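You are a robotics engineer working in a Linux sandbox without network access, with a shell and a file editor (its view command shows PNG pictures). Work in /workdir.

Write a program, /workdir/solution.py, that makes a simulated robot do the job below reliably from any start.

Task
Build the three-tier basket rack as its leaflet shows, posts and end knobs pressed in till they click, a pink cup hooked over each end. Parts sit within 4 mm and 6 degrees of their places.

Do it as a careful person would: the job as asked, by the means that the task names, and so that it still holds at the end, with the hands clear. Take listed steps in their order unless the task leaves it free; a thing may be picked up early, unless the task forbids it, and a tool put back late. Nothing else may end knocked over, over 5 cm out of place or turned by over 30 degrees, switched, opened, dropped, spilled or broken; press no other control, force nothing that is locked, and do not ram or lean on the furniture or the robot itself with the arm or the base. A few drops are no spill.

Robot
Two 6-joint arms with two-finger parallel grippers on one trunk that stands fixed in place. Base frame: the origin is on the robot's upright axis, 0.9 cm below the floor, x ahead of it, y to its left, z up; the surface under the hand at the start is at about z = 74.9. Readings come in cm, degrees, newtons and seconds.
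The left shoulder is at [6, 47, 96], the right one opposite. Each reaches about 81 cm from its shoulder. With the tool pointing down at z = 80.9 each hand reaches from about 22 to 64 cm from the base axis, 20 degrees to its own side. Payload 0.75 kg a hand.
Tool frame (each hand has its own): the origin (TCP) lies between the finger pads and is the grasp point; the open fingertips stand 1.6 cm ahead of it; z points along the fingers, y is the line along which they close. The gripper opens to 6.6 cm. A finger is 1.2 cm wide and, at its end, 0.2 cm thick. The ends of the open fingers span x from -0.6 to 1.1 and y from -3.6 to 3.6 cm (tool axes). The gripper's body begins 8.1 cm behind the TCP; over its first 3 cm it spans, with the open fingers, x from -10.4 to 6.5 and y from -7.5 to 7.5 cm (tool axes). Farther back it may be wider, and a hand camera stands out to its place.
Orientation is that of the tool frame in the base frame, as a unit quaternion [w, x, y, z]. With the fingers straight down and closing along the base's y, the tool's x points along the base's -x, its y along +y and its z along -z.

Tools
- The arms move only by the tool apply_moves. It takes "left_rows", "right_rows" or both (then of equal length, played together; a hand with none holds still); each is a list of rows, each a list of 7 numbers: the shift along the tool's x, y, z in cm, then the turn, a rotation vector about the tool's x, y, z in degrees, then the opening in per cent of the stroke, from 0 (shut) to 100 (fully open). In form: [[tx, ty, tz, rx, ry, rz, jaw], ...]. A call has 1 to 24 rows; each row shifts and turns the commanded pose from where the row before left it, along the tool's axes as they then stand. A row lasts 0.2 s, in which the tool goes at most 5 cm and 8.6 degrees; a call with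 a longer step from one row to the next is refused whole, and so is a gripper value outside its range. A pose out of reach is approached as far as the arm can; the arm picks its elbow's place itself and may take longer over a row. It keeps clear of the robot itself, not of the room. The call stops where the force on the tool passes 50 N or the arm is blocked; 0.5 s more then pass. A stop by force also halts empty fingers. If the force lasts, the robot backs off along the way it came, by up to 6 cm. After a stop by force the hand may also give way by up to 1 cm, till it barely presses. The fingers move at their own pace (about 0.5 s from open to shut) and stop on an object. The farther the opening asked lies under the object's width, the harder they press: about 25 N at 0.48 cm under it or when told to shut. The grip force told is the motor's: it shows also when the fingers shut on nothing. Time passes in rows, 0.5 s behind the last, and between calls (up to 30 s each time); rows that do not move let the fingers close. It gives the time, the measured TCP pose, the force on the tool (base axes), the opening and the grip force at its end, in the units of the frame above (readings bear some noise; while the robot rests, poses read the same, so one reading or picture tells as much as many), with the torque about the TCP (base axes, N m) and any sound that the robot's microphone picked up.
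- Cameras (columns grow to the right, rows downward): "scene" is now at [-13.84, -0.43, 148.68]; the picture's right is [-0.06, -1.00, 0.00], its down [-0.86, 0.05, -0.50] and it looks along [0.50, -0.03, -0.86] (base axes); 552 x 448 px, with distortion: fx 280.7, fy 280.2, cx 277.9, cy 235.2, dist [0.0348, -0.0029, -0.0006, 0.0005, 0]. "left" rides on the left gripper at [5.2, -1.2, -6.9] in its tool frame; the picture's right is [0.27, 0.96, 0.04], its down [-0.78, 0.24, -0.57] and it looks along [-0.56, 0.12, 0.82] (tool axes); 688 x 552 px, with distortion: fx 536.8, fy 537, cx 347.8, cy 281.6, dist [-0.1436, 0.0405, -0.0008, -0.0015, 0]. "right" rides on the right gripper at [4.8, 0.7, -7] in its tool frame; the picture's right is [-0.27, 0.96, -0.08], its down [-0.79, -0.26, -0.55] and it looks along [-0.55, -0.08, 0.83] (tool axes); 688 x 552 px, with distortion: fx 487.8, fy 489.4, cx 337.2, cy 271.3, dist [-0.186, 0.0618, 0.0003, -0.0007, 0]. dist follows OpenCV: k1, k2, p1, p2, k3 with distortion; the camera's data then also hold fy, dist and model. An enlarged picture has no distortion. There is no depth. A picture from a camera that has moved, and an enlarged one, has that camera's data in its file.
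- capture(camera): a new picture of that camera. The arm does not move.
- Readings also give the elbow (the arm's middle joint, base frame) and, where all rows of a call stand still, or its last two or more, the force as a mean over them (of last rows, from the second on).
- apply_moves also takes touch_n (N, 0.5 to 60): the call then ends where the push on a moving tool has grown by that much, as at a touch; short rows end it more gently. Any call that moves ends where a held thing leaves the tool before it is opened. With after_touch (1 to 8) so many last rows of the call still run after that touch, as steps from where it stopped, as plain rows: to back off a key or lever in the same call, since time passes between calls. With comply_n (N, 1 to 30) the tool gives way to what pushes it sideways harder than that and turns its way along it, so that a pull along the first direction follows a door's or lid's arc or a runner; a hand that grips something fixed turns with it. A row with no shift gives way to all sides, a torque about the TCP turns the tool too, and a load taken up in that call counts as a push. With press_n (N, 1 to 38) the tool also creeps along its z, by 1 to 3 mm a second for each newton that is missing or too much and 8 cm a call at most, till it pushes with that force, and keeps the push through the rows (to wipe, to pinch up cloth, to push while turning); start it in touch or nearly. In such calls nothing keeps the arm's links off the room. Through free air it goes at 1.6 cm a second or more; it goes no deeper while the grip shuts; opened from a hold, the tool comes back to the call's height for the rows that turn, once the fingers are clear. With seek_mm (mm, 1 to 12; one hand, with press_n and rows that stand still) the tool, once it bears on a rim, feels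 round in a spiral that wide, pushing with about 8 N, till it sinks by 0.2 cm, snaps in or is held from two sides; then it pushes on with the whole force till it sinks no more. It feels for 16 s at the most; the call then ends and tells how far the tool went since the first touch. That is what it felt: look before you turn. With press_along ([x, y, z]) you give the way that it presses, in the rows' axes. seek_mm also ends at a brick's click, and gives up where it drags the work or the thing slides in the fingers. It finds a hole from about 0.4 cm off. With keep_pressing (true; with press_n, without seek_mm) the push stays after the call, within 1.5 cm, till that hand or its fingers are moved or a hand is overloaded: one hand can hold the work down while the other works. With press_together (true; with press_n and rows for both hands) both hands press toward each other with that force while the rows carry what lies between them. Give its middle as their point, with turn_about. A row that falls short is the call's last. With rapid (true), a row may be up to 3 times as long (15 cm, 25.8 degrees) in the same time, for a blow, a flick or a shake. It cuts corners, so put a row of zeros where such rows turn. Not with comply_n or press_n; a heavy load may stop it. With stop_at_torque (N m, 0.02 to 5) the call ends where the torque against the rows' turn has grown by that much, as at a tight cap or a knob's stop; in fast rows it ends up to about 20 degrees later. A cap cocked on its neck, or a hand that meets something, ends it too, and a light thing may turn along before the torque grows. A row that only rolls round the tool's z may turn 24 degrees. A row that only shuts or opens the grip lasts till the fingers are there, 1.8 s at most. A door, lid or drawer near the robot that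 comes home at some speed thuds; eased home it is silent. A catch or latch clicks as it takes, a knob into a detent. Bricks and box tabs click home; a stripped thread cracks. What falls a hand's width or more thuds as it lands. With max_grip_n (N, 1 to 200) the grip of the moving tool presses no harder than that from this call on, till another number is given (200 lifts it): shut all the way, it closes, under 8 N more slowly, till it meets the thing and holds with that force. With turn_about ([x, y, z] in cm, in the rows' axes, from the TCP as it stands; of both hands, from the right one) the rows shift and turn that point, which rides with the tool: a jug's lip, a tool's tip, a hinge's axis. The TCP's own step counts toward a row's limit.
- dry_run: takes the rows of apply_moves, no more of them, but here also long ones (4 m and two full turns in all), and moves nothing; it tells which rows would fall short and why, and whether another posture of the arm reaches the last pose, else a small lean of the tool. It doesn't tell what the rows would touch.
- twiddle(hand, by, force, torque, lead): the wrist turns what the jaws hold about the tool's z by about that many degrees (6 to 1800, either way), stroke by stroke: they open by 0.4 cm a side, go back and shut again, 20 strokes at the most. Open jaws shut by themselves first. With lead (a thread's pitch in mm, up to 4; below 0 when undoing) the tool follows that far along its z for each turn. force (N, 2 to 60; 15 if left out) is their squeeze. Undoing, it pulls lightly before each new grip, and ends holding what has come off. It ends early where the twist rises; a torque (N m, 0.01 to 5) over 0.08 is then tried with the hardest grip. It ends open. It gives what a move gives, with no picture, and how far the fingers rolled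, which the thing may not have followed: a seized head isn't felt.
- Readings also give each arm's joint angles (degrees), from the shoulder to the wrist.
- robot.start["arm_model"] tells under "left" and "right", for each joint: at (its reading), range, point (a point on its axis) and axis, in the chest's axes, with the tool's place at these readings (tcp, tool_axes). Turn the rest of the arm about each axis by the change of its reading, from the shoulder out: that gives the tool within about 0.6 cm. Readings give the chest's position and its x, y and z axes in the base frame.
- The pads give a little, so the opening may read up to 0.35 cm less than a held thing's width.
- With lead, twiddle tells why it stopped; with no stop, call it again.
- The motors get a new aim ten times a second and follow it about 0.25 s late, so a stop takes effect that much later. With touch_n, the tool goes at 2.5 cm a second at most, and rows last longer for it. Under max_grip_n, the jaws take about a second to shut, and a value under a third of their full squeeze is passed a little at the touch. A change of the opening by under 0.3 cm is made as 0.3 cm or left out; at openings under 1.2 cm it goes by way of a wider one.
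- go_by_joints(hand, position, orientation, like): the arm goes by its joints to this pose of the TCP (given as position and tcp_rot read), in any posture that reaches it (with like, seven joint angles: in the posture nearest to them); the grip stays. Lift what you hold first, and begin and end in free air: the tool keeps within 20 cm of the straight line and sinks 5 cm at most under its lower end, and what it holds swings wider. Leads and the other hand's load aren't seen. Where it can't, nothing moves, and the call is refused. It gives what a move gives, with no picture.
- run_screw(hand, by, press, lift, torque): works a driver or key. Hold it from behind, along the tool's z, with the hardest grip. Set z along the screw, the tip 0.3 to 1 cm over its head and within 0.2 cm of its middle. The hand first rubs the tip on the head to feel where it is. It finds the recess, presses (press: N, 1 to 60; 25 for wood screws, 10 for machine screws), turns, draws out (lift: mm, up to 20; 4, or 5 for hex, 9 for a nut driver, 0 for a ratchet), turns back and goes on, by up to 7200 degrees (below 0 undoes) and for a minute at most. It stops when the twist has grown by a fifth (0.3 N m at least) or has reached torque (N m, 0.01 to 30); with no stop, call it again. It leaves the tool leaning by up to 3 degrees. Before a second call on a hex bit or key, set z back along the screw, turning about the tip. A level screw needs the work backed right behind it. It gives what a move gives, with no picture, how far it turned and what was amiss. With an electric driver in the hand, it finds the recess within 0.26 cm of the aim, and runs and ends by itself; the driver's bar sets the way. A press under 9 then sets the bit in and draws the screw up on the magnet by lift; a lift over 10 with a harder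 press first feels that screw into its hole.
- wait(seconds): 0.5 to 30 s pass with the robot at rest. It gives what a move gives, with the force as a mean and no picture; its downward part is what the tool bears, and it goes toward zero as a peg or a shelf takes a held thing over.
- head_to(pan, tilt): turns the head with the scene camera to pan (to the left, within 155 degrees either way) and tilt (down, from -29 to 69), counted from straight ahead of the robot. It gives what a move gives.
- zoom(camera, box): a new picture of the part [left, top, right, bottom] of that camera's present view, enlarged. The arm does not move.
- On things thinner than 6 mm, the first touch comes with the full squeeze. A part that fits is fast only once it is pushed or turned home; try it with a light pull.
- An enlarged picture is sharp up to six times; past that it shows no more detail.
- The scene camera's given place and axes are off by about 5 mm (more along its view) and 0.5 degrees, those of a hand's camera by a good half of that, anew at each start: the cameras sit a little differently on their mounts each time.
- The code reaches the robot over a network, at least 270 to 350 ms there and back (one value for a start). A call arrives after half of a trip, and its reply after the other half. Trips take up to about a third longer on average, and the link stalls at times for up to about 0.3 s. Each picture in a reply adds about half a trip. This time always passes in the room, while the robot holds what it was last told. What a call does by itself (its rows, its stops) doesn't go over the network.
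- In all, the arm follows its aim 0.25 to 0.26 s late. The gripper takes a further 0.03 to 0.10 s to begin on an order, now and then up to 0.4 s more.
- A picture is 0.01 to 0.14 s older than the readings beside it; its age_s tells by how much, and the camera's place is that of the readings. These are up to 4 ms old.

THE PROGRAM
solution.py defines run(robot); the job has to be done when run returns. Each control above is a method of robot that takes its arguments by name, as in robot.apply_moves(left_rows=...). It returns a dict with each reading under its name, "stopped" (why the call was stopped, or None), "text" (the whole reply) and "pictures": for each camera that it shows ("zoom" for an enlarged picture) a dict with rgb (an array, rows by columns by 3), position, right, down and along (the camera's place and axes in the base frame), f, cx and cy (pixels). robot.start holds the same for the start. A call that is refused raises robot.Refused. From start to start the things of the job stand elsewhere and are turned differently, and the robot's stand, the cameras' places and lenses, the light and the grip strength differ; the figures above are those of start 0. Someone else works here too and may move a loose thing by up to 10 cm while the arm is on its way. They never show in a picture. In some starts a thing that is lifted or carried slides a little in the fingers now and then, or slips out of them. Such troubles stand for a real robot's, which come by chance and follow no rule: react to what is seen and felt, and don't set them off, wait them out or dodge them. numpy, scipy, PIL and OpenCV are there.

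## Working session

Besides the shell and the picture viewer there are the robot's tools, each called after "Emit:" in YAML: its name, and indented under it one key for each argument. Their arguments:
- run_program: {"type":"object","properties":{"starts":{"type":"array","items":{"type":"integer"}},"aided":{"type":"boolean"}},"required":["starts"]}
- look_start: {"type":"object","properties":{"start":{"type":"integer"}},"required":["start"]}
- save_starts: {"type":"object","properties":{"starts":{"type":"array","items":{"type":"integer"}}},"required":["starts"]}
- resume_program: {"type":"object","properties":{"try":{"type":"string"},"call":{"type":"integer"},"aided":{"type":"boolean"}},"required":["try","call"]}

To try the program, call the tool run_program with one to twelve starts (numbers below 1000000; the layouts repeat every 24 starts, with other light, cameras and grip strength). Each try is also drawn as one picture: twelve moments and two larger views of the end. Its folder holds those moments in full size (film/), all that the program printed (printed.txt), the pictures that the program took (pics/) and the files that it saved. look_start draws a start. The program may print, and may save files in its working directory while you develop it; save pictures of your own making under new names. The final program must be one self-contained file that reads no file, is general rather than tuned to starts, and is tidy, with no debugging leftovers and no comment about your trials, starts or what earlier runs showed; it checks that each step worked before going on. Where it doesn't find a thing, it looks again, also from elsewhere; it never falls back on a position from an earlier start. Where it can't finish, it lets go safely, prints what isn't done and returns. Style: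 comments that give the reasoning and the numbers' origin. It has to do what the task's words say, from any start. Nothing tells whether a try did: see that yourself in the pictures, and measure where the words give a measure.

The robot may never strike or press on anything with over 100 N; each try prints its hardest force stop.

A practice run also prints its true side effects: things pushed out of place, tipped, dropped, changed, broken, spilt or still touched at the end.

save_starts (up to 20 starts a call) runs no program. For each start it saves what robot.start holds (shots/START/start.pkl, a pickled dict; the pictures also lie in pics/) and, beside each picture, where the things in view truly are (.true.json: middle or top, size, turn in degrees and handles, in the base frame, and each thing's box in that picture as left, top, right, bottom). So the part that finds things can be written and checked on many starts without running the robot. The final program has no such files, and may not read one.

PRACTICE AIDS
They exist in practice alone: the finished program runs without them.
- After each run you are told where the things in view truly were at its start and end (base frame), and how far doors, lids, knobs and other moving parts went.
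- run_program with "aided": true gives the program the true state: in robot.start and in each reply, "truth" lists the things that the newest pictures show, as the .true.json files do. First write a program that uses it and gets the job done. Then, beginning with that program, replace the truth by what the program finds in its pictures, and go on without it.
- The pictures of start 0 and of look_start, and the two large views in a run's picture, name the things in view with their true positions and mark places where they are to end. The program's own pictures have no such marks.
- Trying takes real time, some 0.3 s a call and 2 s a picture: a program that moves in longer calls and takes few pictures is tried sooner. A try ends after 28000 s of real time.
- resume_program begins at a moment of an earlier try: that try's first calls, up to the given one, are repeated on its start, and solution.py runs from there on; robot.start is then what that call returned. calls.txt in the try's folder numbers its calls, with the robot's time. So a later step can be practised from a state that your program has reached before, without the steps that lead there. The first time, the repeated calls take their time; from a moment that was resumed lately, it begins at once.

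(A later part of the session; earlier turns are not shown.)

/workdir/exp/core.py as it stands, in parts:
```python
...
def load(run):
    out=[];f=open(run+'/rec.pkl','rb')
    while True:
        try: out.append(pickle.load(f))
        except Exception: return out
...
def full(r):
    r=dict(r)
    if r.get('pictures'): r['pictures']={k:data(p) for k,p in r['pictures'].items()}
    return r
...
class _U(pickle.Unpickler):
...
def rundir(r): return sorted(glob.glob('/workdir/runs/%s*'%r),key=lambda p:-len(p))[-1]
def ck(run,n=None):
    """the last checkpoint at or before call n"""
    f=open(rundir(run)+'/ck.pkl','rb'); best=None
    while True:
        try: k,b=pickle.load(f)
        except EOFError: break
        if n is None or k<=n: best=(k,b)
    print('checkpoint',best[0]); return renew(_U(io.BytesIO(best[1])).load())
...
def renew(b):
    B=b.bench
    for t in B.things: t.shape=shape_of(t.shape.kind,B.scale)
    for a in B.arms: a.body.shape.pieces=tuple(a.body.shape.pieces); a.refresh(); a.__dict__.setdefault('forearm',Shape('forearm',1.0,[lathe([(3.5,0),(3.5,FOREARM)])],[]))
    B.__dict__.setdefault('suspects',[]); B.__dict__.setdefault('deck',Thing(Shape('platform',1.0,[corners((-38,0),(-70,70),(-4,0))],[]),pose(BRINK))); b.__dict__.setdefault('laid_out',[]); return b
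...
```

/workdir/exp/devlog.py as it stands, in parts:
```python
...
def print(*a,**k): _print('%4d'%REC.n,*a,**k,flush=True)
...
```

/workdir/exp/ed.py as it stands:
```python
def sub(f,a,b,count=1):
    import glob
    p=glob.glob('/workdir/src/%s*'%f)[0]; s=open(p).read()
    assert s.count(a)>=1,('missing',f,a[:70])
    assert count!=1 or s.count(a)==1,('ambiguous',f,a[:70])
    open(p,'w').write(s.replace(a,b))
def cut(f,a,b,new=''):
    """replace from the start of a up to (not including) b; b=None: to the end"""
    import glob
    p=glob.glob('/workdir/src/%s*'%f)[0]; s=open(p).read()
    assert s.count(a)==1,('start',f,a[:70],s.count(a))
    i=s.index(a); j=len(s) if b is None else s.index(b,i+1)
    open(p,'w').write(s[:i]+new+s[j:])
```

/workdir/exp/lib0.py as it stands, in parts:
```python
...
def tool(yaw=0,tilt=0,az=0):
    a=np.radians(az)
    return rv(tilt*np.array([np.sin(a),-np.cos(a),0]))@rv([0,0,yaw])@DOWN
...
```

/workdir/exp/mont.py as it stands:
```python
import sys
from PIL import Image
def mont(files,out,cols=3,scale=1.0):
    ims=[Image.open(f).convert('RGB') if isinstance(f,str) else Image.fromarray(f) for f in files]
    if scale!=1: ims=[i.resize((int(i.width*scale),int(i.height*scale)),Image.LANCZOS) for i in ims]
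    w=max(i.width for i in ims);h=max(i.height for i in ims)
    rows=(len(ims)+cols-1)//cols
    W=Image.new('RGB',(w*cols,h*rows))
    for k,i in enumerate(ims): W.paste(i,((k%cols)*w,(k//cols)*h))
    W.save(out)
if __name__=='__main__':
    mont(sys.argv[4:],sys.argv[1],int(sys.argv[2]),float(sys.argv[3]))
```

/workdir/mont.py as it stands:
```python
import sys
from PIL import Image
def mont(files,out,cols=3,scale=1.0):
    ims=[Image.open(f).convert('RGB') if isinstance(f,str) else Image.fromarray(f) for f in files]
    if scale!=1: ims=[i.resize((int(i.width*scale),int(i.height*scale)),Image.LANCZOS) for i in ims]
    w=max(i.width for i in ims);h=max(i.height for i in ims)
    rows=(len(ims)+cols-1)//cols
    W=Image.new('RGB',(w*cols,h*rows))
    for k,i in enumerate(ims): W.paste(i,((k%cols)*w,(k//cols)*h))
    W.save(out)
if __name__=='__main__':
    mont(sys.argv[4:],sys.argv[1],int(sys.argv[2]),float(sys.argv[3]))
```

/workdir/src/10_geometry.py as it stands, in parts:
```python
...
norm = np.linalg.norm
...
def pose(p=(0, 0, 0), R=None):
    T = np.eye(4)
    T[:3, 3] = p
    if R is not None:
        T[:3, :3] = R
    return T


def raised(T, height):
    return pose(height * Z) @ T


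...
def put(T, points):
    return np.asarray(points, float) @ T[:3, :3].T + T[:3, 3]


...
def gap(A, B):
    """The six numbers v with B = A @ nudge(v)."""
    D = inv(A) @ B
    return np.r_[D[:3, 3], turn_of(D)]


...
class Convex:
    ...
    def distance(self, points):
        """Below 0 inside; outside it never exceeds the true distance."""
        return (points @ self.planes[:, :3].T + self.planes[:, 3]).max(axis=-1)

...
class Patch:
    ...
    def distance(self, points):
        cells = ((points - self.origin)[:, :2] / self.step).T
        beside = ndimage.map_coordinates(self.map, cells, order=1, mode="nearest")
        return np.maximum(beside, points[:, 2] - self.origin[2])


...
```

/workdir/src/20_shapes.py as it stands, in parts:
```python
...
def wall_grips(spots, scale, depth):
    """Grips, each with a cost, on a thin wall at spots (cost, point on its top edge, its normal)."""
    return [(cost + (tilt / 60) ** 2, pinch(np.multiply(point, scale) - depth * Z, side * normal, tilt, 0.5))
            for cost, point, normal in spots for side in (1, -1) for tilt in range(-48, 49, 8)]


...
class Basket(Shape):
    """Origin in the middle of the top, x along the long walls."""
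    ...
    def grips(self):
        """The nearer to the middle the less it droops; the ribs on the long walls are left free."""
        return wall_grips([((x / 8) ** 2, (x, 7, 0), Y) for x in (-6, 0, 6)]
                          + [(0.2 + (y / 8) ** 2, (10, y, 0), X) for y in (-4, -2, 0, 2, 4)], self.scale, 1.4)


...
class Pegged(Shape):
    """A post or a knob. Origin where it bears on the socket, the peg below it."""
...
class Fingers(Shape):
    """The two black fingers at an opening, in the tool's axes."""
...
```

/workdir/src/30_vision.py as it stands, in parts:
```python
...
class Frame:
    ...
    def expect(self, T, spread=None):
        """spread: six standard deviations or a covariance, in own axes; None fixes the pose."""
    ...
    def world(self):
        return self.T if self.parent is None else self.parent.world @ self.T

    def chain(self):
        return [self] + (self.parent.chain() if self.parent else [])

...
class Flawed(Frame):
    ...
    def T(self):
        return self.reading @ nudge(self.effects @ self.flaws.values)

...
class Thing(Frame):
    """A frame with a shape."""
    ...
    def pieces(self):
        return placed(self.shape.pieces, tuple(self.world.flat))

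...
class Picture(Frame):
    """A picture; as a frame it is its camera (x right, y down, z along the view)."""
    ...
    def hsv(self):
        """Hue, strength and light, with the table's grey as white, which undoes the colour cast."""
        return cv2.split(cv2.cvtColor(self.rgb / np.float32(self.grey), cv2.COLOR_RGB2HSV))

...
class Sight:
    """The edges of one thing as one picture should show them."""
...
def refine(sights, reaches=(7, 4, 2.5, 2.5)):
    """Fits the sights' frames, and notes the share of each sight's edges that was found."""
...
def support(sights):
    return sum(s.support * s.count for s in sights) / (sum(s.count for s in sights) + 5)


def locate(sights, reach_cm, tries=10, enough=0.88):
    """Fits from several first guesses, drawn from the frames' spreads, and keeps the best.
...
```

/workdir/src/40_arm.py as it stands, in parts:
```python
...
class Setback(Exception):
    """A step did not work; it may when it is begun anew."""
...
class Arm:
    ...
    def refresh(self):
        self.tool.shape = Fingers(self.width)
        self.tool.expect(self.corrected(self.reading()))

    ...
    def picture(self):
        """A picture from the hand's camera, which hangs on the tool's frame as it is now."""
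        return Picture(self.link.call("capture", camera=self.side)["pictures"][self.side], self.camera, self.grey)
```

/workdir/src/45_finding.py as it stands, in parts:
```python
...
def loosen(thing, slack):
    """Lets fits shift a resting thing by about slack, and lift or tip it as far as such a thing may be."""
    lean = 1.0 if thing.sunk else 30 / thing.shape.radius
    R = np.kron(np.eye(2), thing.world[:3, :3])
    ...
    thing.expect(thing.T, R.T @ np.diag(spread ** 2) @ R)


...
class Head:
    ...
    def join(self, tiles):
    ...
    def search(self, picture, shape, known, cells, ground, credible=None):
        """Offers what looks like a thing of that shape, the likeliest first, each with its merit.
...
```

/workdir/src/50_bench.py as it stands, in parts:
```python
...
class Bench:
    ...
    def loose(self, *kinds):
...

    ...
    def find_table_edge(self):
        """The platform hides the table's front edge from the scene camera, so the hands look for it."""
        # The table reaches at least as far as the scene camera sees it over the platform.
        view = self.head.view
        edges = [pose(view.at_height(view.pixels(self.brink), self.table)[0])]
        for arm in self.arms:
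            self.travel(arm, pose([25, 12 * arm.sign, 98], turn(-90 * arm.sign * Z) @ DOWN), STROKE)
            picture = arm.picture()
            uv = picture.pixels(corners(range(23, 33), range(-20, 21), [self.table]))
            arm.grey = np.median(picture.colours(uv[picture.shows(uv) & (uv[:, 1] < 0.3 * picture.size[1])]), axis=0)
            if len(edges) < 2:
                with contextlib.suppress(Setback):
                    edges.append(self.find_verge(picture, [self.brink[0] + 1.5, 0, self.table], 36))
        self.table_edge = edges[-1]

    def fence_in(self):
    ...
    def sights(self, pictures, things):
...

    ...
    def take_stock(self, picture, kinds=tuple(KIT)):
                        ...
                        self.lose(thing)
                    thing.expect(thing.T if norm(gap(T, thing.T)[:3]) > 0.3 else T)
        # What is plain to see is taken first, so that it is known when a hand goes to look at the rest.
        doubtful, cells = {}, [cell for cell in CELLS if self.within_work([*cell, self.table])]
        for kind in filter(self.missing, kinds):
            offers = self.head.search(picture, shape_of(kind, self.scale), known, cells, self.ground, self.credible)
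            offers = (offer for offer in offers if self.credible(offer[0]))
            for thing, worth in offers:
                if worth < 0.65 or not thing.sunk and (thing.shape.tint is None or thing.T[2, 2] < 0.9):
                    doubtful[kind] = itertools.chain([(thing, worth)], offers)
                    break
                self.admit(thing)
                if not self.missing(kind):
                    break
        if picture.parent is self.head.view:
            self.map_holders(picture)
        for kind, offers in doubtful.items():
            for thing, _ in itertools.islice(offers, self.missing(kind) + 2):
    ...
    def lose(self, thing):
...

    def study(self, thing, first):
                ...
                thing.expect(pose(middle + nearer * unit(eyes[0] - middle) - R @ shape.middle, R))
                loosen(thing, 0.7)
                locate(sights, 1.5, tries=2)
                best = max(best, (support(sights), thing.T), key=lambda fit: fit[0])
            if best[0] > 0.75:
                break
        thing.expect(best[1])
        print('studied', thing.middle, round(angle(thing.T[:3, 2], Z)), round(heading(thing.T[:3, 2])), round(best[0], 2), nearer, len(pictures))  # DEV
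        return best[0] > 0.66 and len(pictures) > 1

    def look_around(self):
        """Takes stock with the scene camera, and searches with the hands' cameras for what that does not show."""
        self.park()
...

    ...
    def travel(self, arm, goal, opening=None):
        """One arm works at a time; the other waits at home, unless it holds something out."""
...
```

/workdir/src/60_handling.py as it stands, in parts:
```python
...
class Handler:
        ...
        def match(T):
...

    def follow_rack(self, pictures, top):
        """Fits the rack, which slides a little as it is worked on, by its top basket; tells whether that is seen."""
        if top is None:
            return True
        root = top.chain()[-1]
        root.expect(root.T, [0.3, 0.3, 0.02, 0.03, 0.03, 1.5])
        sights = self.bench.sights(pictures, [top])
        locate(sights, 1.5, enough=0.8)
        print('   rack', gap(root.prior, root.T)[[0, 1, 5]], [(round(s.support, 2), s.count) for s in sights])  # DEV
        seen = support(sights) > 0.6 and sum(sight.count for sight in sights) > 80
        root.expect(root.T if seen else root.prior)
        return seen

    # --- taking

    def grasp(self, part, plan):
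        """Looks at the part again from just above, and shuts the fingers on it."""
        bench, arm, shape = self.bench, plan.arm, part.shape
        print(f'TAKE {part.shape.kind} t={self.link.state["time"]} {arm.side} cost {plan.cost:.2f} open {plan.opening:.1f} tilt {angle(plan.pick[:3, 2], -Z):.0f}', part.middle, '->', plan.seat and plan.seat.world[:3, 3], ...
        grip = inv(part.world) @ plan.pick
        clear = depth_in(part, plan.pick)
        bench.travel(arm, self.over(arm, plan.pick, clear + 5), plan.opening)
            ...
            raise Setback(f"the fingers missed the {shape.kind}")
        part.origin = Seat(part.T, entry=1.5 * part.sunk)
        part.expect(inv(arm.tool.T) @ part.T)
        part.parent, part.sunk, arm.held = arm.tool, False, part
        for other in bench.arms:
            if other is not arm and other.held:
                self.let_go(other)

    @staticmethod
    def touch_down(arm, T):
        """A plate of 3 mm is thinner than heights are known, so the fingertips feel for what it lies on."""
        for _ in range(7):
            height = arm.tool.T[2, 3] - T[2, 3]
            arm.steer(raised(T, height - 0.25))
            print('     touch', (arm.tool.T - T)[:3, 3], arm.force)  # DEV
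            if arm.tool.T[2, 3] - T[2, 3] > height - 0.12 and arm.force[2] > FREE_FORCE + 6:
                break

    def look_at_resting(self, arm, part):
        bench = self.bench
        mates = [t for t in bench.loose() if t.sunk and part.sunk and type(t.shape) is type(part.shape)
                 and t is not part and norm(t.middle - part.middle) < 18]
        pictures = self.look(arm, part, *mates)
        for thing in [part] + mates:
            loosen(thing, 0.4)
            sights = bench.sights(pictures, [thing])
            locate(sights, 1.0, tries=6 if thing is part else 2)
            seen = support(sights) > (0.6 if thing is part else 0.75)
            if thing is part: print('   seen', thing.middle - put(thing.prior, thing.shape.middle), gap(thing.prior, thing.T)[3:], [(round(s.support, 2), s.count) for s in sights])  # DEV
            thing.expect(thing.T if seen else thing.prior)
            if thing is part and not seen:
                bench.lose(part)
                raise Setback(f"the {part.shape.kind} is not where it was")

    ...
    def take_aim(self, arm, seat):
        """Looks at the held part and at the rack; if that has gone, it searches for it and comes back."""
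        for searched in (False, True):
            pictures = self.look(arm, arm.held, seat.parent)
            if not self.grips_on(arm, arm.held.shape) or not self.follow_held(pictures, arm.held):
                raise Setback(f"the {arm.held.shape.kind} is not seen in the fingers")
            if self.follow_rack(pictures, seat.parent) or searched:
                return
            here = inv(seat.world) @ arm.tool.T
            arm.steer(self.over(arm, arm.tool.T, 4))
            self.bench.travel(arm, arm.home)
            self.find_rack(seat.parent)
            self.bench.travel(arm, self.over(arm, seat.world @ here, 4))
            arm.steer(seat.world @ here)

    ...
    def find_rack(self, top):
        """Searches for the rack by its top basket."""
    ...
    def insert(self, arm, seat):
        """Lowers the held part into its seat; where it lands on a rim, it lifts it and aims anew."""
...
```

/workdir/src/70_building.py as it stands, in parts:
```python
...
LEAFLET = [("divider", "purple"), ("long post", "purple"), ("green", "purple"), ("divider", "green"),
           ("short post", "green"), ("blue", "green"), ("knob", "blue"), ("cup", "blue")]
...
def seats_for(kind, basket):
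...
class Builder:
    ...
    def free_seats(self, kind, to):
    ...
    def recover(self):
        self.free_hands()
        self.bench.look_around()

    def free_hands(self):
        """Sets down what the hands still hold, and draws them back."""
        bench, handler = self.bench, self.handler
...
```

View /tmp/m.png

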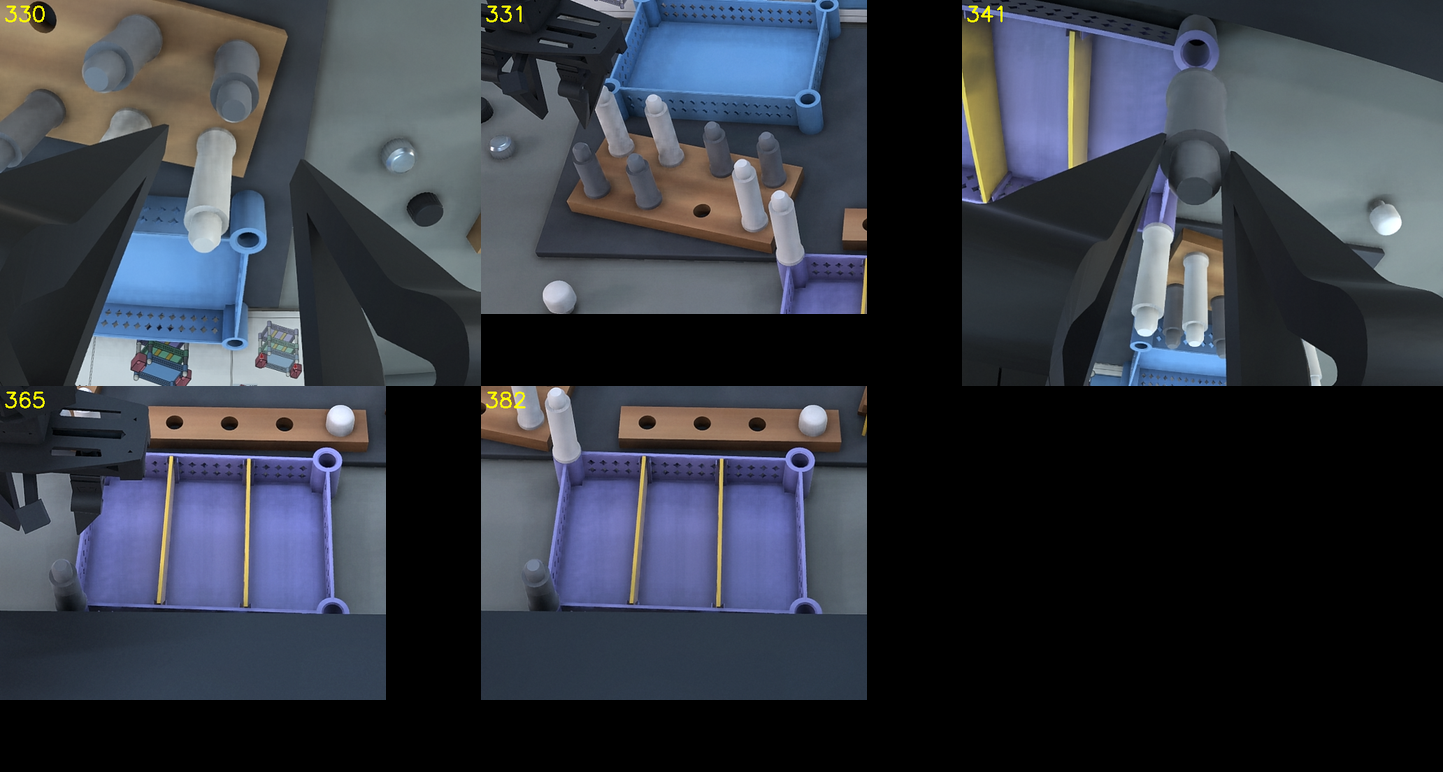

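```bash
cd /workdir && cat src/45_finding.py
```

```text
# ----------------------------------------------------------------------------
# The scene camera, and finding parts in its pictures.
# ----------------------------------------------------------------------------

SURFACE = 74.9  # the height of the work as the task gives it; the true one is measured
# Ranges of hue, with their limits midway between the kit's colours.
HUES = {"wood": (10, 70), "green": (120, 186), "blue": (188, 227), "purple": (228, 280), "cup": (320, 368)}
# The place of work is searched in cells of 8 cm, within which the perspective changes too little to matter.
CELLS = list(itertools.product(range(23, 84, 8), range(-52, 46, 8)))


def shape_of(kind, scale):
    if kind in Basket.COLOURS:
        return Basket(kind, scale)
    return {"divider": Divider, "cup": Cup}[kind](scale) if kind in ("divider", "cup") else Pegged(kind, scale)


def resting(shape, R):
    """The pose in which a shape, turned by R, rests on z = 0 with its middle over the origin."""
    return pose([*-(R @ shape.middle)[:2], -(shape.points @ R[2]).min()], R)


def stances(shape):
    """The ways in which a part may rest: (in its holder or not, poses), the usual ones first."""
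    def all_round(leans, step, period=360):
        return [resting(shape, turn(Z * yaw) @ turn(lean)) for lean in leans for yaw in np.arange(0, period, step)]

    if isinstance(shape, Basket):
        return [(False, all_round([0 * X], 5, 180))]
    if isinstance(shape, Cup):
        return [(False, all_round([0 * X], 9)), (False, all_round([-90 * Y, 81 * Y, 90 * X, -90 * X, 180 * X], 10))]
    # The holders keep dividers 5.5 mm and pegs 2 mm above the mat.
    if isinstance(shape, Divider):
        return [(True, [raised(T, 0.55) for T in all_round([0 * X], 3, 180)]),
                (False, all_round([90 * X], 4, 180) + all_round([45 * X], 4))]
    standing = (True, [raised(resting(shape, np.eye(3)), 0.2)])
    if shape.kind == "knob":
        return [standing, (False, all_round([180 * X], 360) + all_round([65 * X, 100 * X, 145 * X], 24))]
    return [standing, (False, all_round([92 * X], 8)),
            (False, all_round([15 * X], 30) + all_round([32 * X], 15) + all_round([72 * X, 108 * X], 8))]


def loosen(thing, slack):
    """Lets fits shift a resting thing by about slack, and lift or tip it as far as such a thing may be."""
    lean = 1.0 if thing.sunk else 30 / thing.shape.radius
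    R = np.kron(np.eye(2), thing.world[:3, :3])
    spread = np.array([slack, slack, 0.15 if thing.sunk else 0.5, lean, lean, 60 * slack / thing.shape.radius])
    thing.expect(thing.T, R.T @ np.diag(spread ** 2) @ R)


def silhouette(picture, things):
    mask = np.zeros(picture.size[::-1], np.uint8)
    for thing in things:
        for piece in thing.pieces:
            cv2.fillConvexPoly(mask, cv2.convexHull(picture.pixels(piece.points).round().astype(np.int32)), 1)
    return mask > 0


def share_in(mask, uv):
    return ndimage.map_coordinates(mask, uv.T[::-1], order=0).mean()


def fair_merit(thing):
    """Grey and white are everywhere, so out of their holders such parts have to show nearly their whole outline."""
    return 0.55 if thing.shape.tint is not None else 0.68 if thing.sunk else 0.78


def guesses(probe, poses, stain, cells, ground, credible):
    """Up to 40 things like the probe's, roughly where they may be in the cells, the likeliest first."""
    picture, shape = probe.picture, probe.thing.shape
    field = np.dstack([picture.slopes(shape.tint), np.float32(stain[::2, ::2])])
    busy = stain[::2, ::2] & ((norm(field[..., :2], axis=2) > 0.4) | (shape.tint is not None))
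    out = []
    for x, y in cells:
        spot = np.array([x, y, ground(x, y)])
        per_cm = picture.per_cm(spot)
        centre = picture.pixels(spot + put(poses[0], shape.middle)) / 2
        (left, top), (right, bottom) = np.maximum([centre - 2.4 * per_cm, centre + 2.4 * per_cm], 0).astype(int)
        if busy[top:bottom, left:right].sum() < 0.012 * (shape.radius * per_cm) ** 2 or per_cm > 50:
            continue
        for T in poses:
            if probe.draw(pose(spot) @ T, border=-60) > 12:
                score, shift = probe.scores(4.5 * per_cm, field)
                middle, at = put(T, shape.middle), spot
                for _ in range(2):
                    at = picture.at_height(picture.pixels(spot + middle) + shift, ground(*at[:2]) + middle[2])[0]
                out.append((score, pose(at - middle) @ T))
    things = []
    for thing in filter(credible, (Thing(shape, T) for _, T in sorted(out, key=lambda guess: -guess[0]))):
        # One spot that is rich in edges must not use up all the guesses.
        if sum(norm(thing.middle - other.middle) < 2.5 for other in things) < 10:
            things.append(thing)
        if len(things) == 40:
            break
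    return things


class Head:
    """The scene camera. It is turned to the work once and then stays, so its error stays too."""

    def __init__(self, link, pan, tilt):
        self.link = link
        link.call("head_to", pan=pan, tilt=tilt)
        self.view = Picture(link.call("capture", camera="scene")["pictures"]["scene"])
        bare_table = corners(range(24, 34), range(-30, 30, 2), [SURFACE])
        self.grey = np.median(self.view.colours(self.view.pixels(bare_table)), axis=0)
        self.hues = dict(HUES)

    def enlarge(self, centre, share):
        half = self.view.size * share / 2
        centre = np.clip(centre, half, self.view.size - half)
        box = [int(v) for v in np.r_[centre - half, centre + half]]
        return self.link.call("zoom", camera="scene", box=box)["pictures"]["zoom"]

    def zoom(self, things, margin=1.5):
        """An enlarged picture that holds the things, and is still sharp (6 times at most)."""
        uv = self.view.pixels(np.vstack([put(thing.world, thing.shape.points) for thing in things]))
        span = np.ptp(uv, axis=0) + 2 * margin * self.view.per_cm(things[0].middle)
        share = np.clip((span / self.view.size).max(), 1 / 6, 0.99)
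        return Picture(self.enlarge((uv.min(0) + uv.max(0)) / 2, share), self.view, self.grey)

    def overview(self):
        return Picture(self.enlarge(self.view.pixels([55, -4, SURFACE]), 0.65), self.view, self.grey)

    def survey(self):
        """The whole place of work as one picture, joined from six that are enlarged four times."""
        middle = self.view.pixels([48, -4, SURFACE])
        return self.join([self.enlarge(middle + 0.24 * self.view.size * step, 0.25)
                          for step in itertools.product((-1, 0, 1), (-0.5, 0.5))])

    def join(self, tiles):
        f = 4 * self.view.f[0]
        firsts = np.array([-np.array([tile["cx"], tile["cy"]]) * f / tile["f"] for tile in tiles])
        lasts = firsts + [np.array(tile["rgb"].shape[1::-1]) * f / tile["f"] for tile in tiles]
        origin = firsts.min(0)
        size = tuple(int(v) for v in lasts.max(0) - origin)
        rgb = np.zeros((*size[::-1], 3), np.uint8)
        for tile, first in zip(tiles, firsts):
            cv2.warpAffine(tile["rgb"], np.c_[np.eye(2) * f / tile["f"], first - origin], size, rgb,
                           borderMode=cv2.BORDER_TRANSPARENT)
        data = {**tiles[0], "rgb": rgb, "f": f, "fy": f, "cx": -origin[0], "cy": -origin[1]}
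        picture = Picture(data, self.view, self.grey)
        if "divider" not in self.hues:
            # Yellow lies only some 16 degrees of hue above wood, and the light shifts both by nearly as much.
            holders = corners(np.arange(36, 58, 0.3), np.arange(-10, 32, 0.3), [SURFACE + 2])
            u, v = picture.pixels(holders).astype(int).T
            split = np.median(picture.hsv[0][v, u][self.stain(picture, "wood")[v, u]]) + 8
            self.hues.update(wood=(split - 17, split), divider=(split, 70))
        return picture

    def stain(self, picture, kind, shaded=False):
        """Where the picture has a kind's colour. White is told from the table only where it is not shaded."""
        key = self.hues.get(kind, (kind, shaded))
        if key not in picture.stains:
            hue, strength, light = picture.hsv
            if kind in self.hues:
                mask = ((hue - key[0]) % 360 < key[1] - key[0]) & (strength > 0.2) & (strength * light > 0.2)
            elif kind == "short post":
                mask = (strength < 0.3) & (light > (0.3 if shaded else 0.4)) & (light < 1.3)
            else:
                mask = (strength < 0.23) & (light > (0.72 if shaded else 1.15))
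            picture.stains[key] = mask
        return picture.stains[key]

    def merit(self, sight, stain):
        """How well a fitted sight is borne out, 1 at best: by its edges and by the colours beside them."""
        picture, thing, shape = sight.picture, sight.thing, sight.thing.shape
        if sight.count < 20:
            return 0.0
        if isinstance(shape, Pegged) and thing.sunk:
            foot = picture.pixels(put(thing.world, ring(1.7 * shape.scale, 0)))
            if share_in(self.stain(picture, "wood"), foot) < 0.2:
                return 0.0
        inside = min(1.0, share_in(stain, sight.uv - 2.5 * sight.normal) / (0.5 if shape.tint is None else 0.7))
        # White that runs on beyond a knob's outline belongs to its peg, or to some other thing.
        spill = share_in(self.stain(picture, "knob"), sight.uv + 4 * sight.normal) if shape.kind == "knob" else 0.0
        return sight.support * inside - 0.7 * spill

    def search(self, picture, shape, known, cells, ground, credible=None):
        """Offers what looks like a thing of that shape, the likeliest first, each with its merit.

        known is asked anew after each offer for the things that are accounted for.
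        """
        close_by = picture.parent is not self.view
        offered, trials = [], {}

        def unexplained():
            """Its colour outside known things, as it is asked of a loose thing and of one in its holder."""
            free = ~silhouette(picture, [t for t in known() if not isinstance(t.shape, Basket)])
            return [free & self.stain(picture, shape.kind, shaded) for shaded in (close_by, True)]

        def judge(things):
            stains = unexplained()
            twins = offered + [t.middle for t in known() if t.shape.kind == shape.kind]
            for thing in things:
                thing.T = thing.prior.copy()
                sight = Sight(picture, thing, known())
                refine([sight], (8, 5, 3, 2.5))
                new = all(norm(thing.middle - middle) > 1.2 for middle in twins)
                trials[thing] = self.merit(sight, stains[thing.sunk]) if new else 0.0

        def offers(allowance):
            while trials:
                best = max(trials, key=lambda t: trials[t] - fair_merit(t))
                if trials[best] < fair_merit(best) - allowance:
                    return
                offered.append(best.middle)
                print('   ?', shape.kind, round(trials[best], 2), best.middle, round(angle(best.T[:3, 2], Z)))  # DEV
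                yield best, trials.pop(best)
                judge([t for t in trials if trials[t] > 0.3 and norm(t.middle - offered[-1]) < 2 * shape.radius])

        for sunk, poses in stances(shape):
            probe, count = Sight(picture, Thing(shape, pose())), None
            probe.thing.sunk = sunk
            # A cell gives one guess for each pose, so another pass may find a neighbour.
            while count != len(offered):
                count = len(offered)
                things = guesses(probe, poses, unexplained()[sunk], cells, ground, credible)
                for thing in things:
                    thing.sunk = sunk
                    loosen(thing, 1.0)
                judge(things)
                yield from offers(0.0)
        # From close by, chance makes fewer outlines.
        if close_by:
            yield from offers(0.12)
```

```bash
cd /workdir
cat exp/ed.py; cat >> exp/core.py <<'E'

def walk(run,ns):
    """yields (n, builder at the last checkpoint before n with the readings of n, pictures n-1 and n)"""
    f=open(rundir(run)+'/ck.pkl','rb'); cks=[]
    while True:
        try: cks.append(pickle.load(f))
        except EOFError: break
    f=open(rundir(run)+'/rec.pkl','rb'); prev=None
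    for n in range(max(ns,default=-1)+1):
        x=pickle.load(f)[2]
        if 'left_position' in x: state=x
        if n in ns:
            b=renew(_U(io.BytesIO([c for k,c in cks if k<=n][-1])).load()); B=b.bench; b.link.state=state
            for a in B.arms: a.refresh()
            out=[]
            for y in (prev,x):
                if not y.get('pictures'): continue
                k,p=list(full(y)['pictures'].items())[0]
                a={'left':B.arms[0],'right':B.arms[1]}.get(k)
                out.append(Picture(p,a.camera,a.grey) if a else Picture(p,B.head.view,B.head.grey))
            yield n,b,out
        prev=x
def quiet(f,*a,**k):
    with contextlib.redirect_stdout(io.StringIO()): return f(*a,**k)
E
cat > /tmp/a.py <<'E'
import sys; sys.path[:0]=['/workdir','/workdir/exp']
from core import *
import re
for run in sys.argv[1:]:
    takes={}; kind=None
    for l in open(rundir(run)+'/log.txt'):
        m=re.search(r'TAKE (\w+( post)?)',l)
        if m: kind=m.group(1)
        m=re.match(r'\s*(\d+)\s+seen ',l)
        if m and 'post' in kind: takes[int(m.group(1))]=kind
    for n,b,pics in walk(run,list(takes)[:2]):
        B=b.bench; row=[]
        for t in B.loose('long post','short post'):
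            loosen(t,.4); s=B.sights(pics,[t]); locate(s,1.0,tries=2)
            if not s: continue
            other=Pegged([k for k in Pegged.LENGTHS if k!=t.shape.kind][0],B.scale)
            tw=Thing(other,t.T); tw.sunk=t.sunk; loosen(tw,.4)
            r=[Sight(x.picture,tw,x.screens) for x in s]; locate(r,1.0,tries=2)
            light=[np.median(ndimage.map_coordinates(x.picture.hsv[2],(x.uv-4*x.normal).T[::-1],order=0)) if x.count else 0 for x in s]
            row.append('%s %.2f/%.2f %s'%(t.shape.kind[0],support(s),support(r),','.join('%.1f'%v for v in light)))
        print(run[-2:],n,' | '.join(row))
E
(python3 /tmp/a.py 021_start33 021_start14 021_start17 021_start24 021_start25 021_start27 > /tmp/o1 2>&1 & python3 /tmp/a.py 021_start28 021_start31 021_start34 021_start38 021_start40 021_start45 > /tmp/o2 2>&1; wait); cat /tmp/o1 /tmp/o2; grep -h "? [a-z]* post" runs/02[01]*/log.txt | awk '$NF==0{print $5}' | sort -n | uniq -c | tr '\n' ';'
```

```text
def sub(f,a,b,count=1):
    import glob
    p=glob.glob('/workdir/src/%s*'%f)[0]; s=open(p).read()
    assert s.count(a)>=1,('missing',f,a[:70])
    assert count!=1 or s.count(a)==1,('ambiguous',f,a[:70])
    open(p,'w').write(s.replace(a,b))
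def cut(f,a,b,new=''):
    """replace from the start of a up to (not including) b; b=None: to the end"""
    import glob
    p=glob.glob('/workdir/src/%s*'%f)[0]; s=open(p).read()
    assert s.count(a)==1,('start',f,a[:70],s.count(a))
    i=s.index(a); j=len(s) if b is None else s.index(b,i+1)
    open(p,'w').write(s[:i]+new+s[j:])
33 297 l 0.98/0.83 1.4,1.2 | l 0.97/0.85 1.5,1.4 | l 0.98/0.84 1.5,1.4 | l 0.73/0.95 0.7,0.7 | s 0.95/0.68 0.7 | s 0.93/0.71 0.7,0.7 | s 0.97/0.72 0.7,0.6 | s 0.92/0.90 1.3,1.0
33 331 l 0.95/0.79 1.5,1.3 | l 0.95/0.84 1.6 | l 0.62/0.87 0.9,0.6 | s 0.95/0.68 0.7 | s 0.86/0.71 0.9,0.8 | s 0.88/0.72 0.7,0.8 | s 0.73/0.89 1.4,1.2
14 292 l 0.97/0.76 1.3,1.1 | l 0.96/0.79 1.2 | l 0.95/0.78 1.2 | l 0.94/0.81 1.2 | s 0.94/0.70 0.7,0.5 | s 0.94/0.64 0.7 | s 0.90/0.82 0.5,0.5 | s 0.95/0.68 0.7
14 334 l 0.96/0.82 1.0,1.3 | l 0.96/0.74 1.2,1.1 | l 0.97/0.81 1.4,1.0 | s 0.93/0.74 0.6,0.6 | s 0.93/0.69 0.6 | s 0.95/0.71 0.6 | s 0.95/0.77 0.6
17 252 l 0.95/0.81 1.0 | l 0.97/0.81 1.1,0.9 | l 0.88/0.77 1.1 | l 0.95/0.77 1.1,0.8 | s 0.92/0.66 0.6 | s 0.90/0.65 0.6 | s 0.93/0.77 0.5 | s 0.94/0.75 0.6
17 290 l 0.97/0.83 1.4,1.0 | l 0.96/0.82 1.5,1.1 | l 0.96/0.81 1.2,0.9 | s 0.96/0.60 0.7,0.6 | s 0.90/0.67 0.7 | s 0.93/0.66 0.8,0.5 | s 0.94/0.68 0.5,0.6
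24 321 l 0.95/0.83 0.9,1.3 | l 0.97/0.83 1.2,1.0 | l 0.92/0.77 1.0,1.1 | l 0.90/0.77 1.1 | s 0.96/0.74 0.8,0.7 | s 0.94/0.77 0.6 | s 0.96/0.70 0.8,0.7 | s 0.92/0.55 0.6
24 355 l 0.95/0.81 1.1,1.3 | l 0.96/0.82 1.2,1.0 | l 0.96/0.74 1.2,1.1 | s 0.94/0.68 0.7 | s 0.96/0.68 0.7,0.6 | s 0.94/0.69 0.7 | s 0.93/0.56 0.7
25 292 l 0.96/0.79 1.4 | l 0.94/0.82 1.6,1.1 | l 0.97/0.83 1.6,1.3 | l 0.95/0.83 1.6,1.1 | s 0.93/0.63 0.6 | s 0.94/0.70 0.6,0.7 | s 0.91/0.58 0.7,0.6 | s 0.50/0.65 0.6
25 330 l 0.91/0.73 1.0,1.3 | l 0.96/0.82 1.3,1.2 | l 0.96/0.80 1.5,1.0 | s 0.95/0.73 0.7,0.6 | s 0.95/0.71 0.9,0.7 | s 0.92/0.62 0.7 | s 0.40/0.46 0.5,0.7
27 304 l 0.92/0.84 1.3,1.1 | l 0.94/0.74 1.1 | l 0.94/0.74 1.4,1.2 | l 0.69/0.93 0.7 | s 0.96/0.79 0.8,0.7 | s 0.94/0.81 0.6 | s 0.91/0.72 0.7 | s 0.72/0.47 0.5
27 343 l 0.93/0.83 1.2 | l 0.90/0.90 1.1,1.2 | s 0.95/0.76 0.7,0.6 | s 0.96/0.67 0.8,0.6 | s 0.93/0.70 0.8,0.7 | s 0.94/0.68 0.8,0.6
28 263 l 0.87/0.78 1.5,1.3 | l 0.95/0.85 1.2,1.0 | l 0.97/0.85 1.7,1.4 | l 0.94/0.73 1.3,1.2 | s 0.92/0.72 0.8 | s 0.91/0.60 0.7,0.7 | s 0.93/0.72 0.8,0.6 | s 0.93/0.68 0.7
28 299 l 0.98/0.84 1.5,1.6 | l 0.96/0.81 1.6,1.2 | l 0.96/0.78 1.4,1.1 | s 0.92/0.69 0.9 | s 0.92/0.64 0.8 | s 0.93/0.77 0.7 | s 0.93/0.73 0.7
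31 276 l 0.96/0.82 1.3,1.0 | l 0.94/0.79 1.4,1.1 | l 0.94/0.80 1.0 | l 0.96/0.84 1.4,1.1 | s 0.91/0.73 0.5 | s 0.93/0.82 0.6 | s 0.93/0.70 0.7,0.4 | s 0.96/0.60 0.6,0.5
31 314 l 0.93/0.78 1.1 | l 0.96/0.81 1.1,1.0 | l 0.97/0.86 1.2,0.9 | s 0.94/0.63 0.6,0.4 | s 0.93/0.81 0.6 | s 0.93/0.62 0.7,0.6 | s 0.89/0.72 0.6,0.4
34 317 l 0.98/0.80 1.5,1.1 | l 0.97/0.84 1.7,1.4 | l 0.94/0.82 1.6,1.2 | l 0.44/0.44 1.1,0.9 | s 0.96/0.74 0.9,0.7 | s 0.95/0.63 0.8,0.7 | s 0.97/0.75 0.8,0.6 | s 0.89/0.69 0.8,0.6
34 355 l 0.95/0.81 1.4 | l 0.97/0.83 1.4,1.1 | l 0.36/0.35 1.2,1.1 | s 0.95/0.66 0.7 | s 0.93/0.67 0.7 | s 0.96/0.79 0.8,0.7 | s 0.92/0.81 0.6
38 281 l 0.97/0.84 1.8,1.2 | l 0.97/0.76 1.5,1.3 | l 0.95/0.81 1.3 | l 0.93/0.79 1.3 | s 0.94/0.70 0.8 | s 0.90/0.88 0.8,0.5 | s 0.94/0.71 0.9,0.5 | s 0.93/0.68 0.7
38 317 l 0.95/0.82 1.3,1.4 | l 0.94/0.78 1.7,1.1 | l 0.95/0.81 1.5,1.2 | s 0.92/0.62 0.7 | s 0.93/0.70 0.7 | s 0.89/0.78 0.9,0.6 | s 0.94/0.70 0.7
40 205 l 0.75/0.67 0.9,1.2 | l 0.80/0.82 0.8,1.2 | l 0.86/0.86 0.9 | s 0.79/0.79 0.7 | s 0.83/0.52 0.5,0.4
40 221 l 0.82/0.70 1.0,1.2 | l 0.89/0.89 0.9,1.2 | l 0.68/0.60 1.1 | s 0.69/0.69 0.7 | s 0.87/0.58 0.6,0.4
45 230 l 0.94/0.78 1.0,1.4 | l 0.75/0.60 1.3,1.5 | l 0.95/0.81 1.5,1.4 | l 0.74/0.63 1.6,1.4 | s 0.82/0.69 0.7,0.8 | s 0.94/0.80 0.8 | s 0.84/0.68 0.7,0.8 | s 0.83/0.80 0.7,0.8
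45 267 l 0.86/0.71 1.5,1.4 | l 0.96/0.81 1.6 | l 0.93/0.83 1.3,1.2 | s 0.82/0.73 0.7,0.8 | s 0.92/0.67 0.6,0.7 | s 0.89/0.71 0.9 | s 0.92/0.69 0.8,0.8
      1 0.68;      1 0.69;      2 0.72;      1 0.79;      2 0.83;      1 0.84;      1 0.89;      2 0.9;      3 0.91;      4 0.92;      1 0.93;      8 0.94;      4 0.95;      9 0.96;     22 0.97;     38 0.98;     39 0.99;     45 1.0;
```

```bash
cd /workdir && cp -r src bak/src_021b && cat > /tmp/p.py <<'E'
import sys; sys.path.insert(0,'/workdir/exp')
from ed import *
sub('50','''                if worth < 0.65 or not thing.sunk and (thing.shape.tint is None or thing.T[2, 2] < 0.9):
''','''                sure = 0.65 if kind not in Pegged.LENGTHS else 0.88 if picture.parent is self.head.view else 1.0
                if worth < sure or not thing.sunk and (thing.shape.tint is None or thing.T[2, 2] < 0.9):
''')
sub('50','''        return best[0] > 0.66 and len(pictures) > 1
''','''        refine(sights, (2.5,))
        return best[0] > 0.66 and len(pictures) > 1 and not mistaken(thing, sights)
''')
sub('45','''def guesses(probe''','''def mistaken(thing, sights):
    """Posts in line with a view pass for one another; tells whether the other length fits the sights better."""
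    shape = thing.shape
    if shape.kind not in Pegged.LENGTHS or support(sights) > 0.93:
        return False
    other = Pegged(next(kind for kind in Pegged.LENGTHS if kind != shape.kind), shape.scale)
    # It shares the thing's foot or, out of the holder, perhaps its top.
    for shift in (0, shape.length - other.length)[:2 - thing.sunk]:
        rival = Thing(other, thing.T @ pose(shift * Z))
        rival.sunk = thing.sunk
        loosen(rival, 0.4)
        views = [Sight(sight.picture, rival, sight.screens) for sight in sights]
        locate(views, 1.0, tries=2)
        print('   rival', shape.kind, round(support(sights), 2), round(support(views), 2))  # DEV
        if support(views) > max(support(sights) + 0.07, 0.75):
            return True
    return False


def guesses(probe''')
cut('60','''        for thing in [part] + mates:
''','''    @staticmethod
    def grips_on''','''        amiss = []
        for thing in [part] + mates:
            loosen(thing, 0.4)
            sights = bench.sights(pictures, [thing])
            locate(sights, 1.0, tries=6 if thing is part else 2)
            seen = support(sights) > (0.6 if thing is part else 0.75)
            if thing is part: print('   seen', thing.middle - put(thing.prior, thing.shape.middle), gap(thing.prior, thing.T)[3:], [(round(s.support, 2), s.count) for s in sights])  # DEV
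            thing.expect(thing.T if seen else thing.prior)
            if thing is part and not seen or mistaken(thing, sights):
                amiss.append(thing)
        for thing in amiss:
            bench.lose(thing)
        if amiss:
            raise Setback(f"the {amiss[0].shape.kind} is not where it was thought to be")

''')
sub('20','''        """The nearer to the middle the less it droops; the ribs on the long walls are left free."""
        return wall_grips([((x / 8) ** 2, (x, 7, 0), Y) for x in (-6, 0, 6)]
                          + [(0.2 + (y / 8) ** 2, (10, y, 0), X) for y in (-4, -2, 0, 2, 4)], self.scale, 1.4)
''','''        """The nearer to the middle the less it droops. The fingers must not shut on a socket or a rib."""
        grips = wall_grips([((x / 8) ** 2, (x, 7, 0), Y) for x in (-6.3, 0, 6.3)]
                           + [(0.2 + (y / 8) ** 2, (10, y, 0), X) for y in (-4, -2, 0, 2, 4)], self.scale, 1.4)
        fingers = Fingers(self.girth).cloud
        tips = fingers[fingers[:, 2] > -4]
        return [(cost, grip) for cost, grip in grips
                if all(piece.distance(put(grip, tips)).min() > 0.2 for piece in self.pieces[5:])]
''')
E
python3 /tmp/p.py; cat > /tmp/a.py <<'E'
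import sys; sys.path[:0]=['/workdir','/workdir/exp']
from core import *
for s in (0.94,1.05):
    t=time.time(); g=Basket('blue',s).grips(); print(len(g),time.time()-t)
    d=collections.defaultdict(list)
    for c,T in g:
        p=put(T,[0.3,0,0.5]); n=T[:3,1]
        d[(tuple((p[:2]/s).round(1)),int(n.sum().round()))].append(int(round(np.degrees(np.arcsin(T[0,2]+T[1,2])))))
    for k,v in d.items(): print(k,min(v),max(v))
E
python3 /tmp/a.py; grep -h "TAKE \(blue\|green\|purple\)" runs/02[01]*/log.txt | awk '{print $3,$5,$7,$11,$12,$13}' | sort -k3 -n | tail -22 | tr '\n' ';'
```

```text
146 0.07328510284423828
((-6.3, 7.0), 1) -24 24
((-6.3, 7.0), -1) -16 24
((0.0, 7.0), 1) -24 24
((0.0, 7.0), -1) -24 24
((6.3, 7.0), 1) -24 16
((6.3, 7.0), -1) -24 24
((10.0, -4.0), 1) -48 8
((10.0, -4.0), -1) -48 16
((10.0, -2.0), 1) -48 32
((10.0, -2.0), -1) -48 40
((10.0, 0.0), 1) -48 48
((10.0, 0.0), -1) -48 48
((10.0, 2.0), 1) -40 48
((10.0, 2.0), -1) -32 48
((10.0, 4.0), 1) -16 48
((10.0, 4.0), -1) -8 48
154 0.07134199142456055
((-6.3, 7.0), 1) -24 24
((-6.3, 7.0), -1) -24 24
((0.0, 7.0), 1) -32 32
((0.0, 7.0), -1) -32 32
((6.3, 7.0), 1) -24 24
((6.3, 7.0), -1) -24 24
((10.0, -4.0), 1) -48 8
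((10.0, -4.0), -1) -48 16
((10.0, -2.0), 1) -48 40
((10.0, -2.0), -1) -48 40
((10.0, 0.0), 1) -48 48
((10.0, 0.0), -1) -48 48
((10.0, 2.0), 1) -40 48
((10.0, 2.0), -1) -40 48
((10.0, 4.0), 1) -16 48
((10.0, 4.0), -1) -8 48
purple left 1.00 0 [54.52 1.66;green right 1.01 32 [ 74.48;purple left 1.05 8 [53.34 -0.25;green left 1.06 32 [69.67 20.74;purple left 1.15 24 [56.46 1.04;purple right 1.24 24 [60.79 -4.14;purple left 1.26 24 [54.59 1.64;purple left 1.34 8 [54.8 1.55;purple right 1.48 32 [59.76 -4.85;purple left 1.79 24 [54.73 1.64;purple left 1.84 8 [54.92 1.5;blue right 2.12 32 [ 74.89;purple right 2.23 32 [54.82 1.45;purple left 2.37 8 [54.94 1.46;purple left 2.40 24 [55.01 1.36;blue right 2.57 32 [ 74.86;blue right 2.73 25 [ 75.;blue right 3.12 32 [ 74.94;blue right 3.64 24 [ 74.87;blue right 4.11 32 [ 74.84;blue right 4.65 24 [ 74.74;blue right 5.07 32 [ 74.83;
```

```bash
cd /workdir && cat > /tmp/p.py <<'E'
import sys; sys.path.insert(0,'/workdir/exp')
from ed import *
cut('60','''    def follow_rack(self''','''    # --- taking''','''    def follow_rack(self, pictures, top):
        """Fits the rack, which slides a little as it is worked on, by its top basket; tells whether it is seen."""
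        if top is None:
            return True
        bench, root = self.bench, top.chain()[-1]
        # Under a held basket the top one lies in the shade, and an arm may hide it; then the posts count too.
        frame = [top] + [t for t in bench.things if t.fitted and t.shape.kind in Pegged.LENGTHS]
        shaded = any(arm.held and isinstance(arm.held.shape, Basket) for arm in bench.arms)
        for things in ([top], frame)[shaded:]:
            root.expect(root.T, [0.3, 0.3, 0.02, 0.03, 0.03, 1.5])
            sights = bench.sights(pictures, things)
            locate(sights, 1.5, enough=0.8)
            print('   rack', gap(root.prior, root.T)[[0, 1, 5]], [(round(s.support, 2), s.count) for s in sights])  # DEV
            seen = support(sights) > 0.6 and sum(sight.count for sight in sights) > 80
            root.expect(root.T if seen else root.prior)
            if seen:
                break
        return seen

''')
sub('60','''            self.bench.travel(arm, arm.home)
            self.find_rack(seat.parent)
''','''            with contextlib.suppress(Setback):
                self.bench.travel(arm, arm.home)
            self.find_rack(seat.parent)
''')
sub('70','''        self.free_hands()
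        self.bench.look_around()
''','''        self.free_hands()
        if self.baskets:
            self.handler.find_rack(list(self.baskets.values())[-1])
        self.bench.look_around()
''')
E
python3 /tmp/p.py; cat > /tmp/a.py <<'E'
import sys; sys.path[:0]=['/workdir','/workdir/exp']
from core import *
import re
for run in sys.argv[1:]:
    takes={}
    for l in open(rundir(run)+'/log.txt'):
        m=re.match(r'\s*(\d+) TAKE (purple|green|blue) \S+ (\w+) cost (\S+)',l)
        if m and m.group(2) not in [v[0] for v in takes.values()]: takes[int(m.group(1))]=m.group(2),m.group(4)
    row=[]
    for n,b,pics in walk(run,list(takes)):
        k,c=takes[n]; B=b.bench; part=B.loose(k)[0]
        seats=[b.site] if k=='purple' else b.free_seats(k,dict(LEAFLET)[k])
        p=quiet(b.handler.plan,part,seats); row.append('%s %s->%.2f'%(k,c,p.cost))
    print(run,row)
E
(python3 /tmp/a.py 021_start33 021_start14 021_start17 021_start24 021_start25 021_start27 020_start15 020_start22 020_start23> /tmp/o1 2>&1 & python3 /tmp/a.py 021_start28 021_start31 021_start34  021_start40 021_start45 020_start26 020_start35 020_start44 > /tmp/o2 2>&1; wait); cat /tmp/o1 /tmp/o2
```

```text
021_start33 ['purple 0.50->0.50']
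021_start14 ['purple 0.79->0.79', 'green 0.07->0.07', 'blue 0.14->0.14']
021_start17 ['purple 0.53->0.53', 'green 0.21->0.21', 'blue 0.03->0.03']
021_start24 ['purple 1.05->1.05', 'green 0.03->0.03', 'blue 0.16->0.16']
021_start25 ['purple 1.15->1.15', 'green 0.04->0.04', 'blue 2.12->2.12']
021_start27 ['purple 0.36->0.36', 'green 0.52->0.52', 'blue 0.60->0.60']
020_start15 ['purple 0.34->0.34', 'green 0.17->0.17', 'blue 0.83->0.85']
020_start22 ['purple 0.75->0.75', 'green 0.43->0.43', 'blue 0.09->0.09']
020_start23 ['purple 1.48->1.49', 'green 1.01->1.01', 'blue 0.51->0.51']
021_start28 ['purple 0.50->0.50', 'green 0.07->0.07', 'blue 0.50->0.50']
021_start31 ['purple 0.71->0.71', 'green 0.52->0.52', 'blue 0.03->0.03']
021_start34 ['purple 0.87->0.87', 'green 0.79->0.80', 'blue 0.05->0.05']
021_start40 ['purple 0.78->0.78', 'green 0.78->0.78', 'blue 0.03->0.03']
021_start45 ['purple 0.46->0.46', 'green 0.40->0.40', 'blue 0.04->0.04']
020_start26 ['purple 1.24->1.27', 'green 1.06->1.06', 'blue 0.35->0.35']
020_start35 ['purple 0.34->0.35', 'green 0.13->0.13', 'blue 0.21->0.21']
020_start44 ['purple 0.54->0.58', 'green 0.07->0.07', 'blue 0.06->0.06']
```

```bash
cd /workdir && cat > /tmp/a.py <<'E'
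import sys; sys.path[:0]=['/workdir','/workdir/exp']
from core import *
for run,ns,kind in (('021_start25',[739],'green'),('021_start45',[656,669],'green'),('021_start14',[782],'green'),('021_start38',[723],'green'),('021_start45',[791],'blue'),('021_start17',[872],'blue')):
  for n,b,pics in walk(run,ns):
    B=b.bench; top=b.baskets[kind]; root=top.chain()[-1]
    if kind=='green':
        blue=B.loose('blue')[0]; arm=[a for a in B.arms if norm(a.tool.T[:2,3]-top.world[:2,3])<16][0]
        best=None
        for h in (3,5,7,9):
            blue.expect(raised(seats_for('blue',top)[0].world,h),[1,1,1,2,2,2]); s=B.sights(pics[1:],[blue]); locate(s,3)
            if best is None or support(s)>best[0]: best=(support(s),blue.T)
        blue.expect(best[1]); arm.held=blue
    T0=root.T.copy()
    for d in ([0,0,0],[.3,0,0],[0,.3,0],[-.5,-.5,0]):
        root.expect(T0@pose(d)); t=time.time()
        ok=quiet(b.handler.follow_rack,pics,top) if any(d) else b.handler.follow_rack(pics,top)
        print(run,n,ok,gap(T0,root.T)[[0,1,5]],round(time.time()-t,1))
E
python3 /tmp/a.py
```

```text
   rack [-0.02 -0.02  0.12] [(0.86, 37), (0.54, 124), (0.97, 62), (1.0, 38), (0.92, 86), (0.78, 76)]
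021_start25 739 True [-0.02 -0.02  0.12] 1.5
021_start25 739 True [-0.02 -0.02  0.13] 1.5
021_start25 739 True [-0.02 -0.02  0.12] 1.5
021_start25 739 True [-0.02 -0.03  0.12] 1.7
   rack [-0.   -0.04  0.17] [(0.33, 30), (0.88, 29), (0.4, 106), (1.0, 36), (1.0, 50), (0.66, 58), (0.79, 63)]
021_start45 656 True [-0.   -0.04  0.17] 1.8
021_start45 656 True [ 0.   -0.04  0.18] 1.7
021_start45 656 True [ 0.   -0.04  0.18] 1.8
021_start45 656 True [-0.   -0.04  0.16] 1.5Traceback (most recent call last):
  File "/tmp/a.py", line 7, in <module>
    blue=B.loose('blue')[0]; arm=[a for a in B.arms if norm(a.tool.T[:2,3]-top.world[:2,3])<16][0]
         ~~~~~~~~~~~~~~~^^^
IndexError: list index out of range
```

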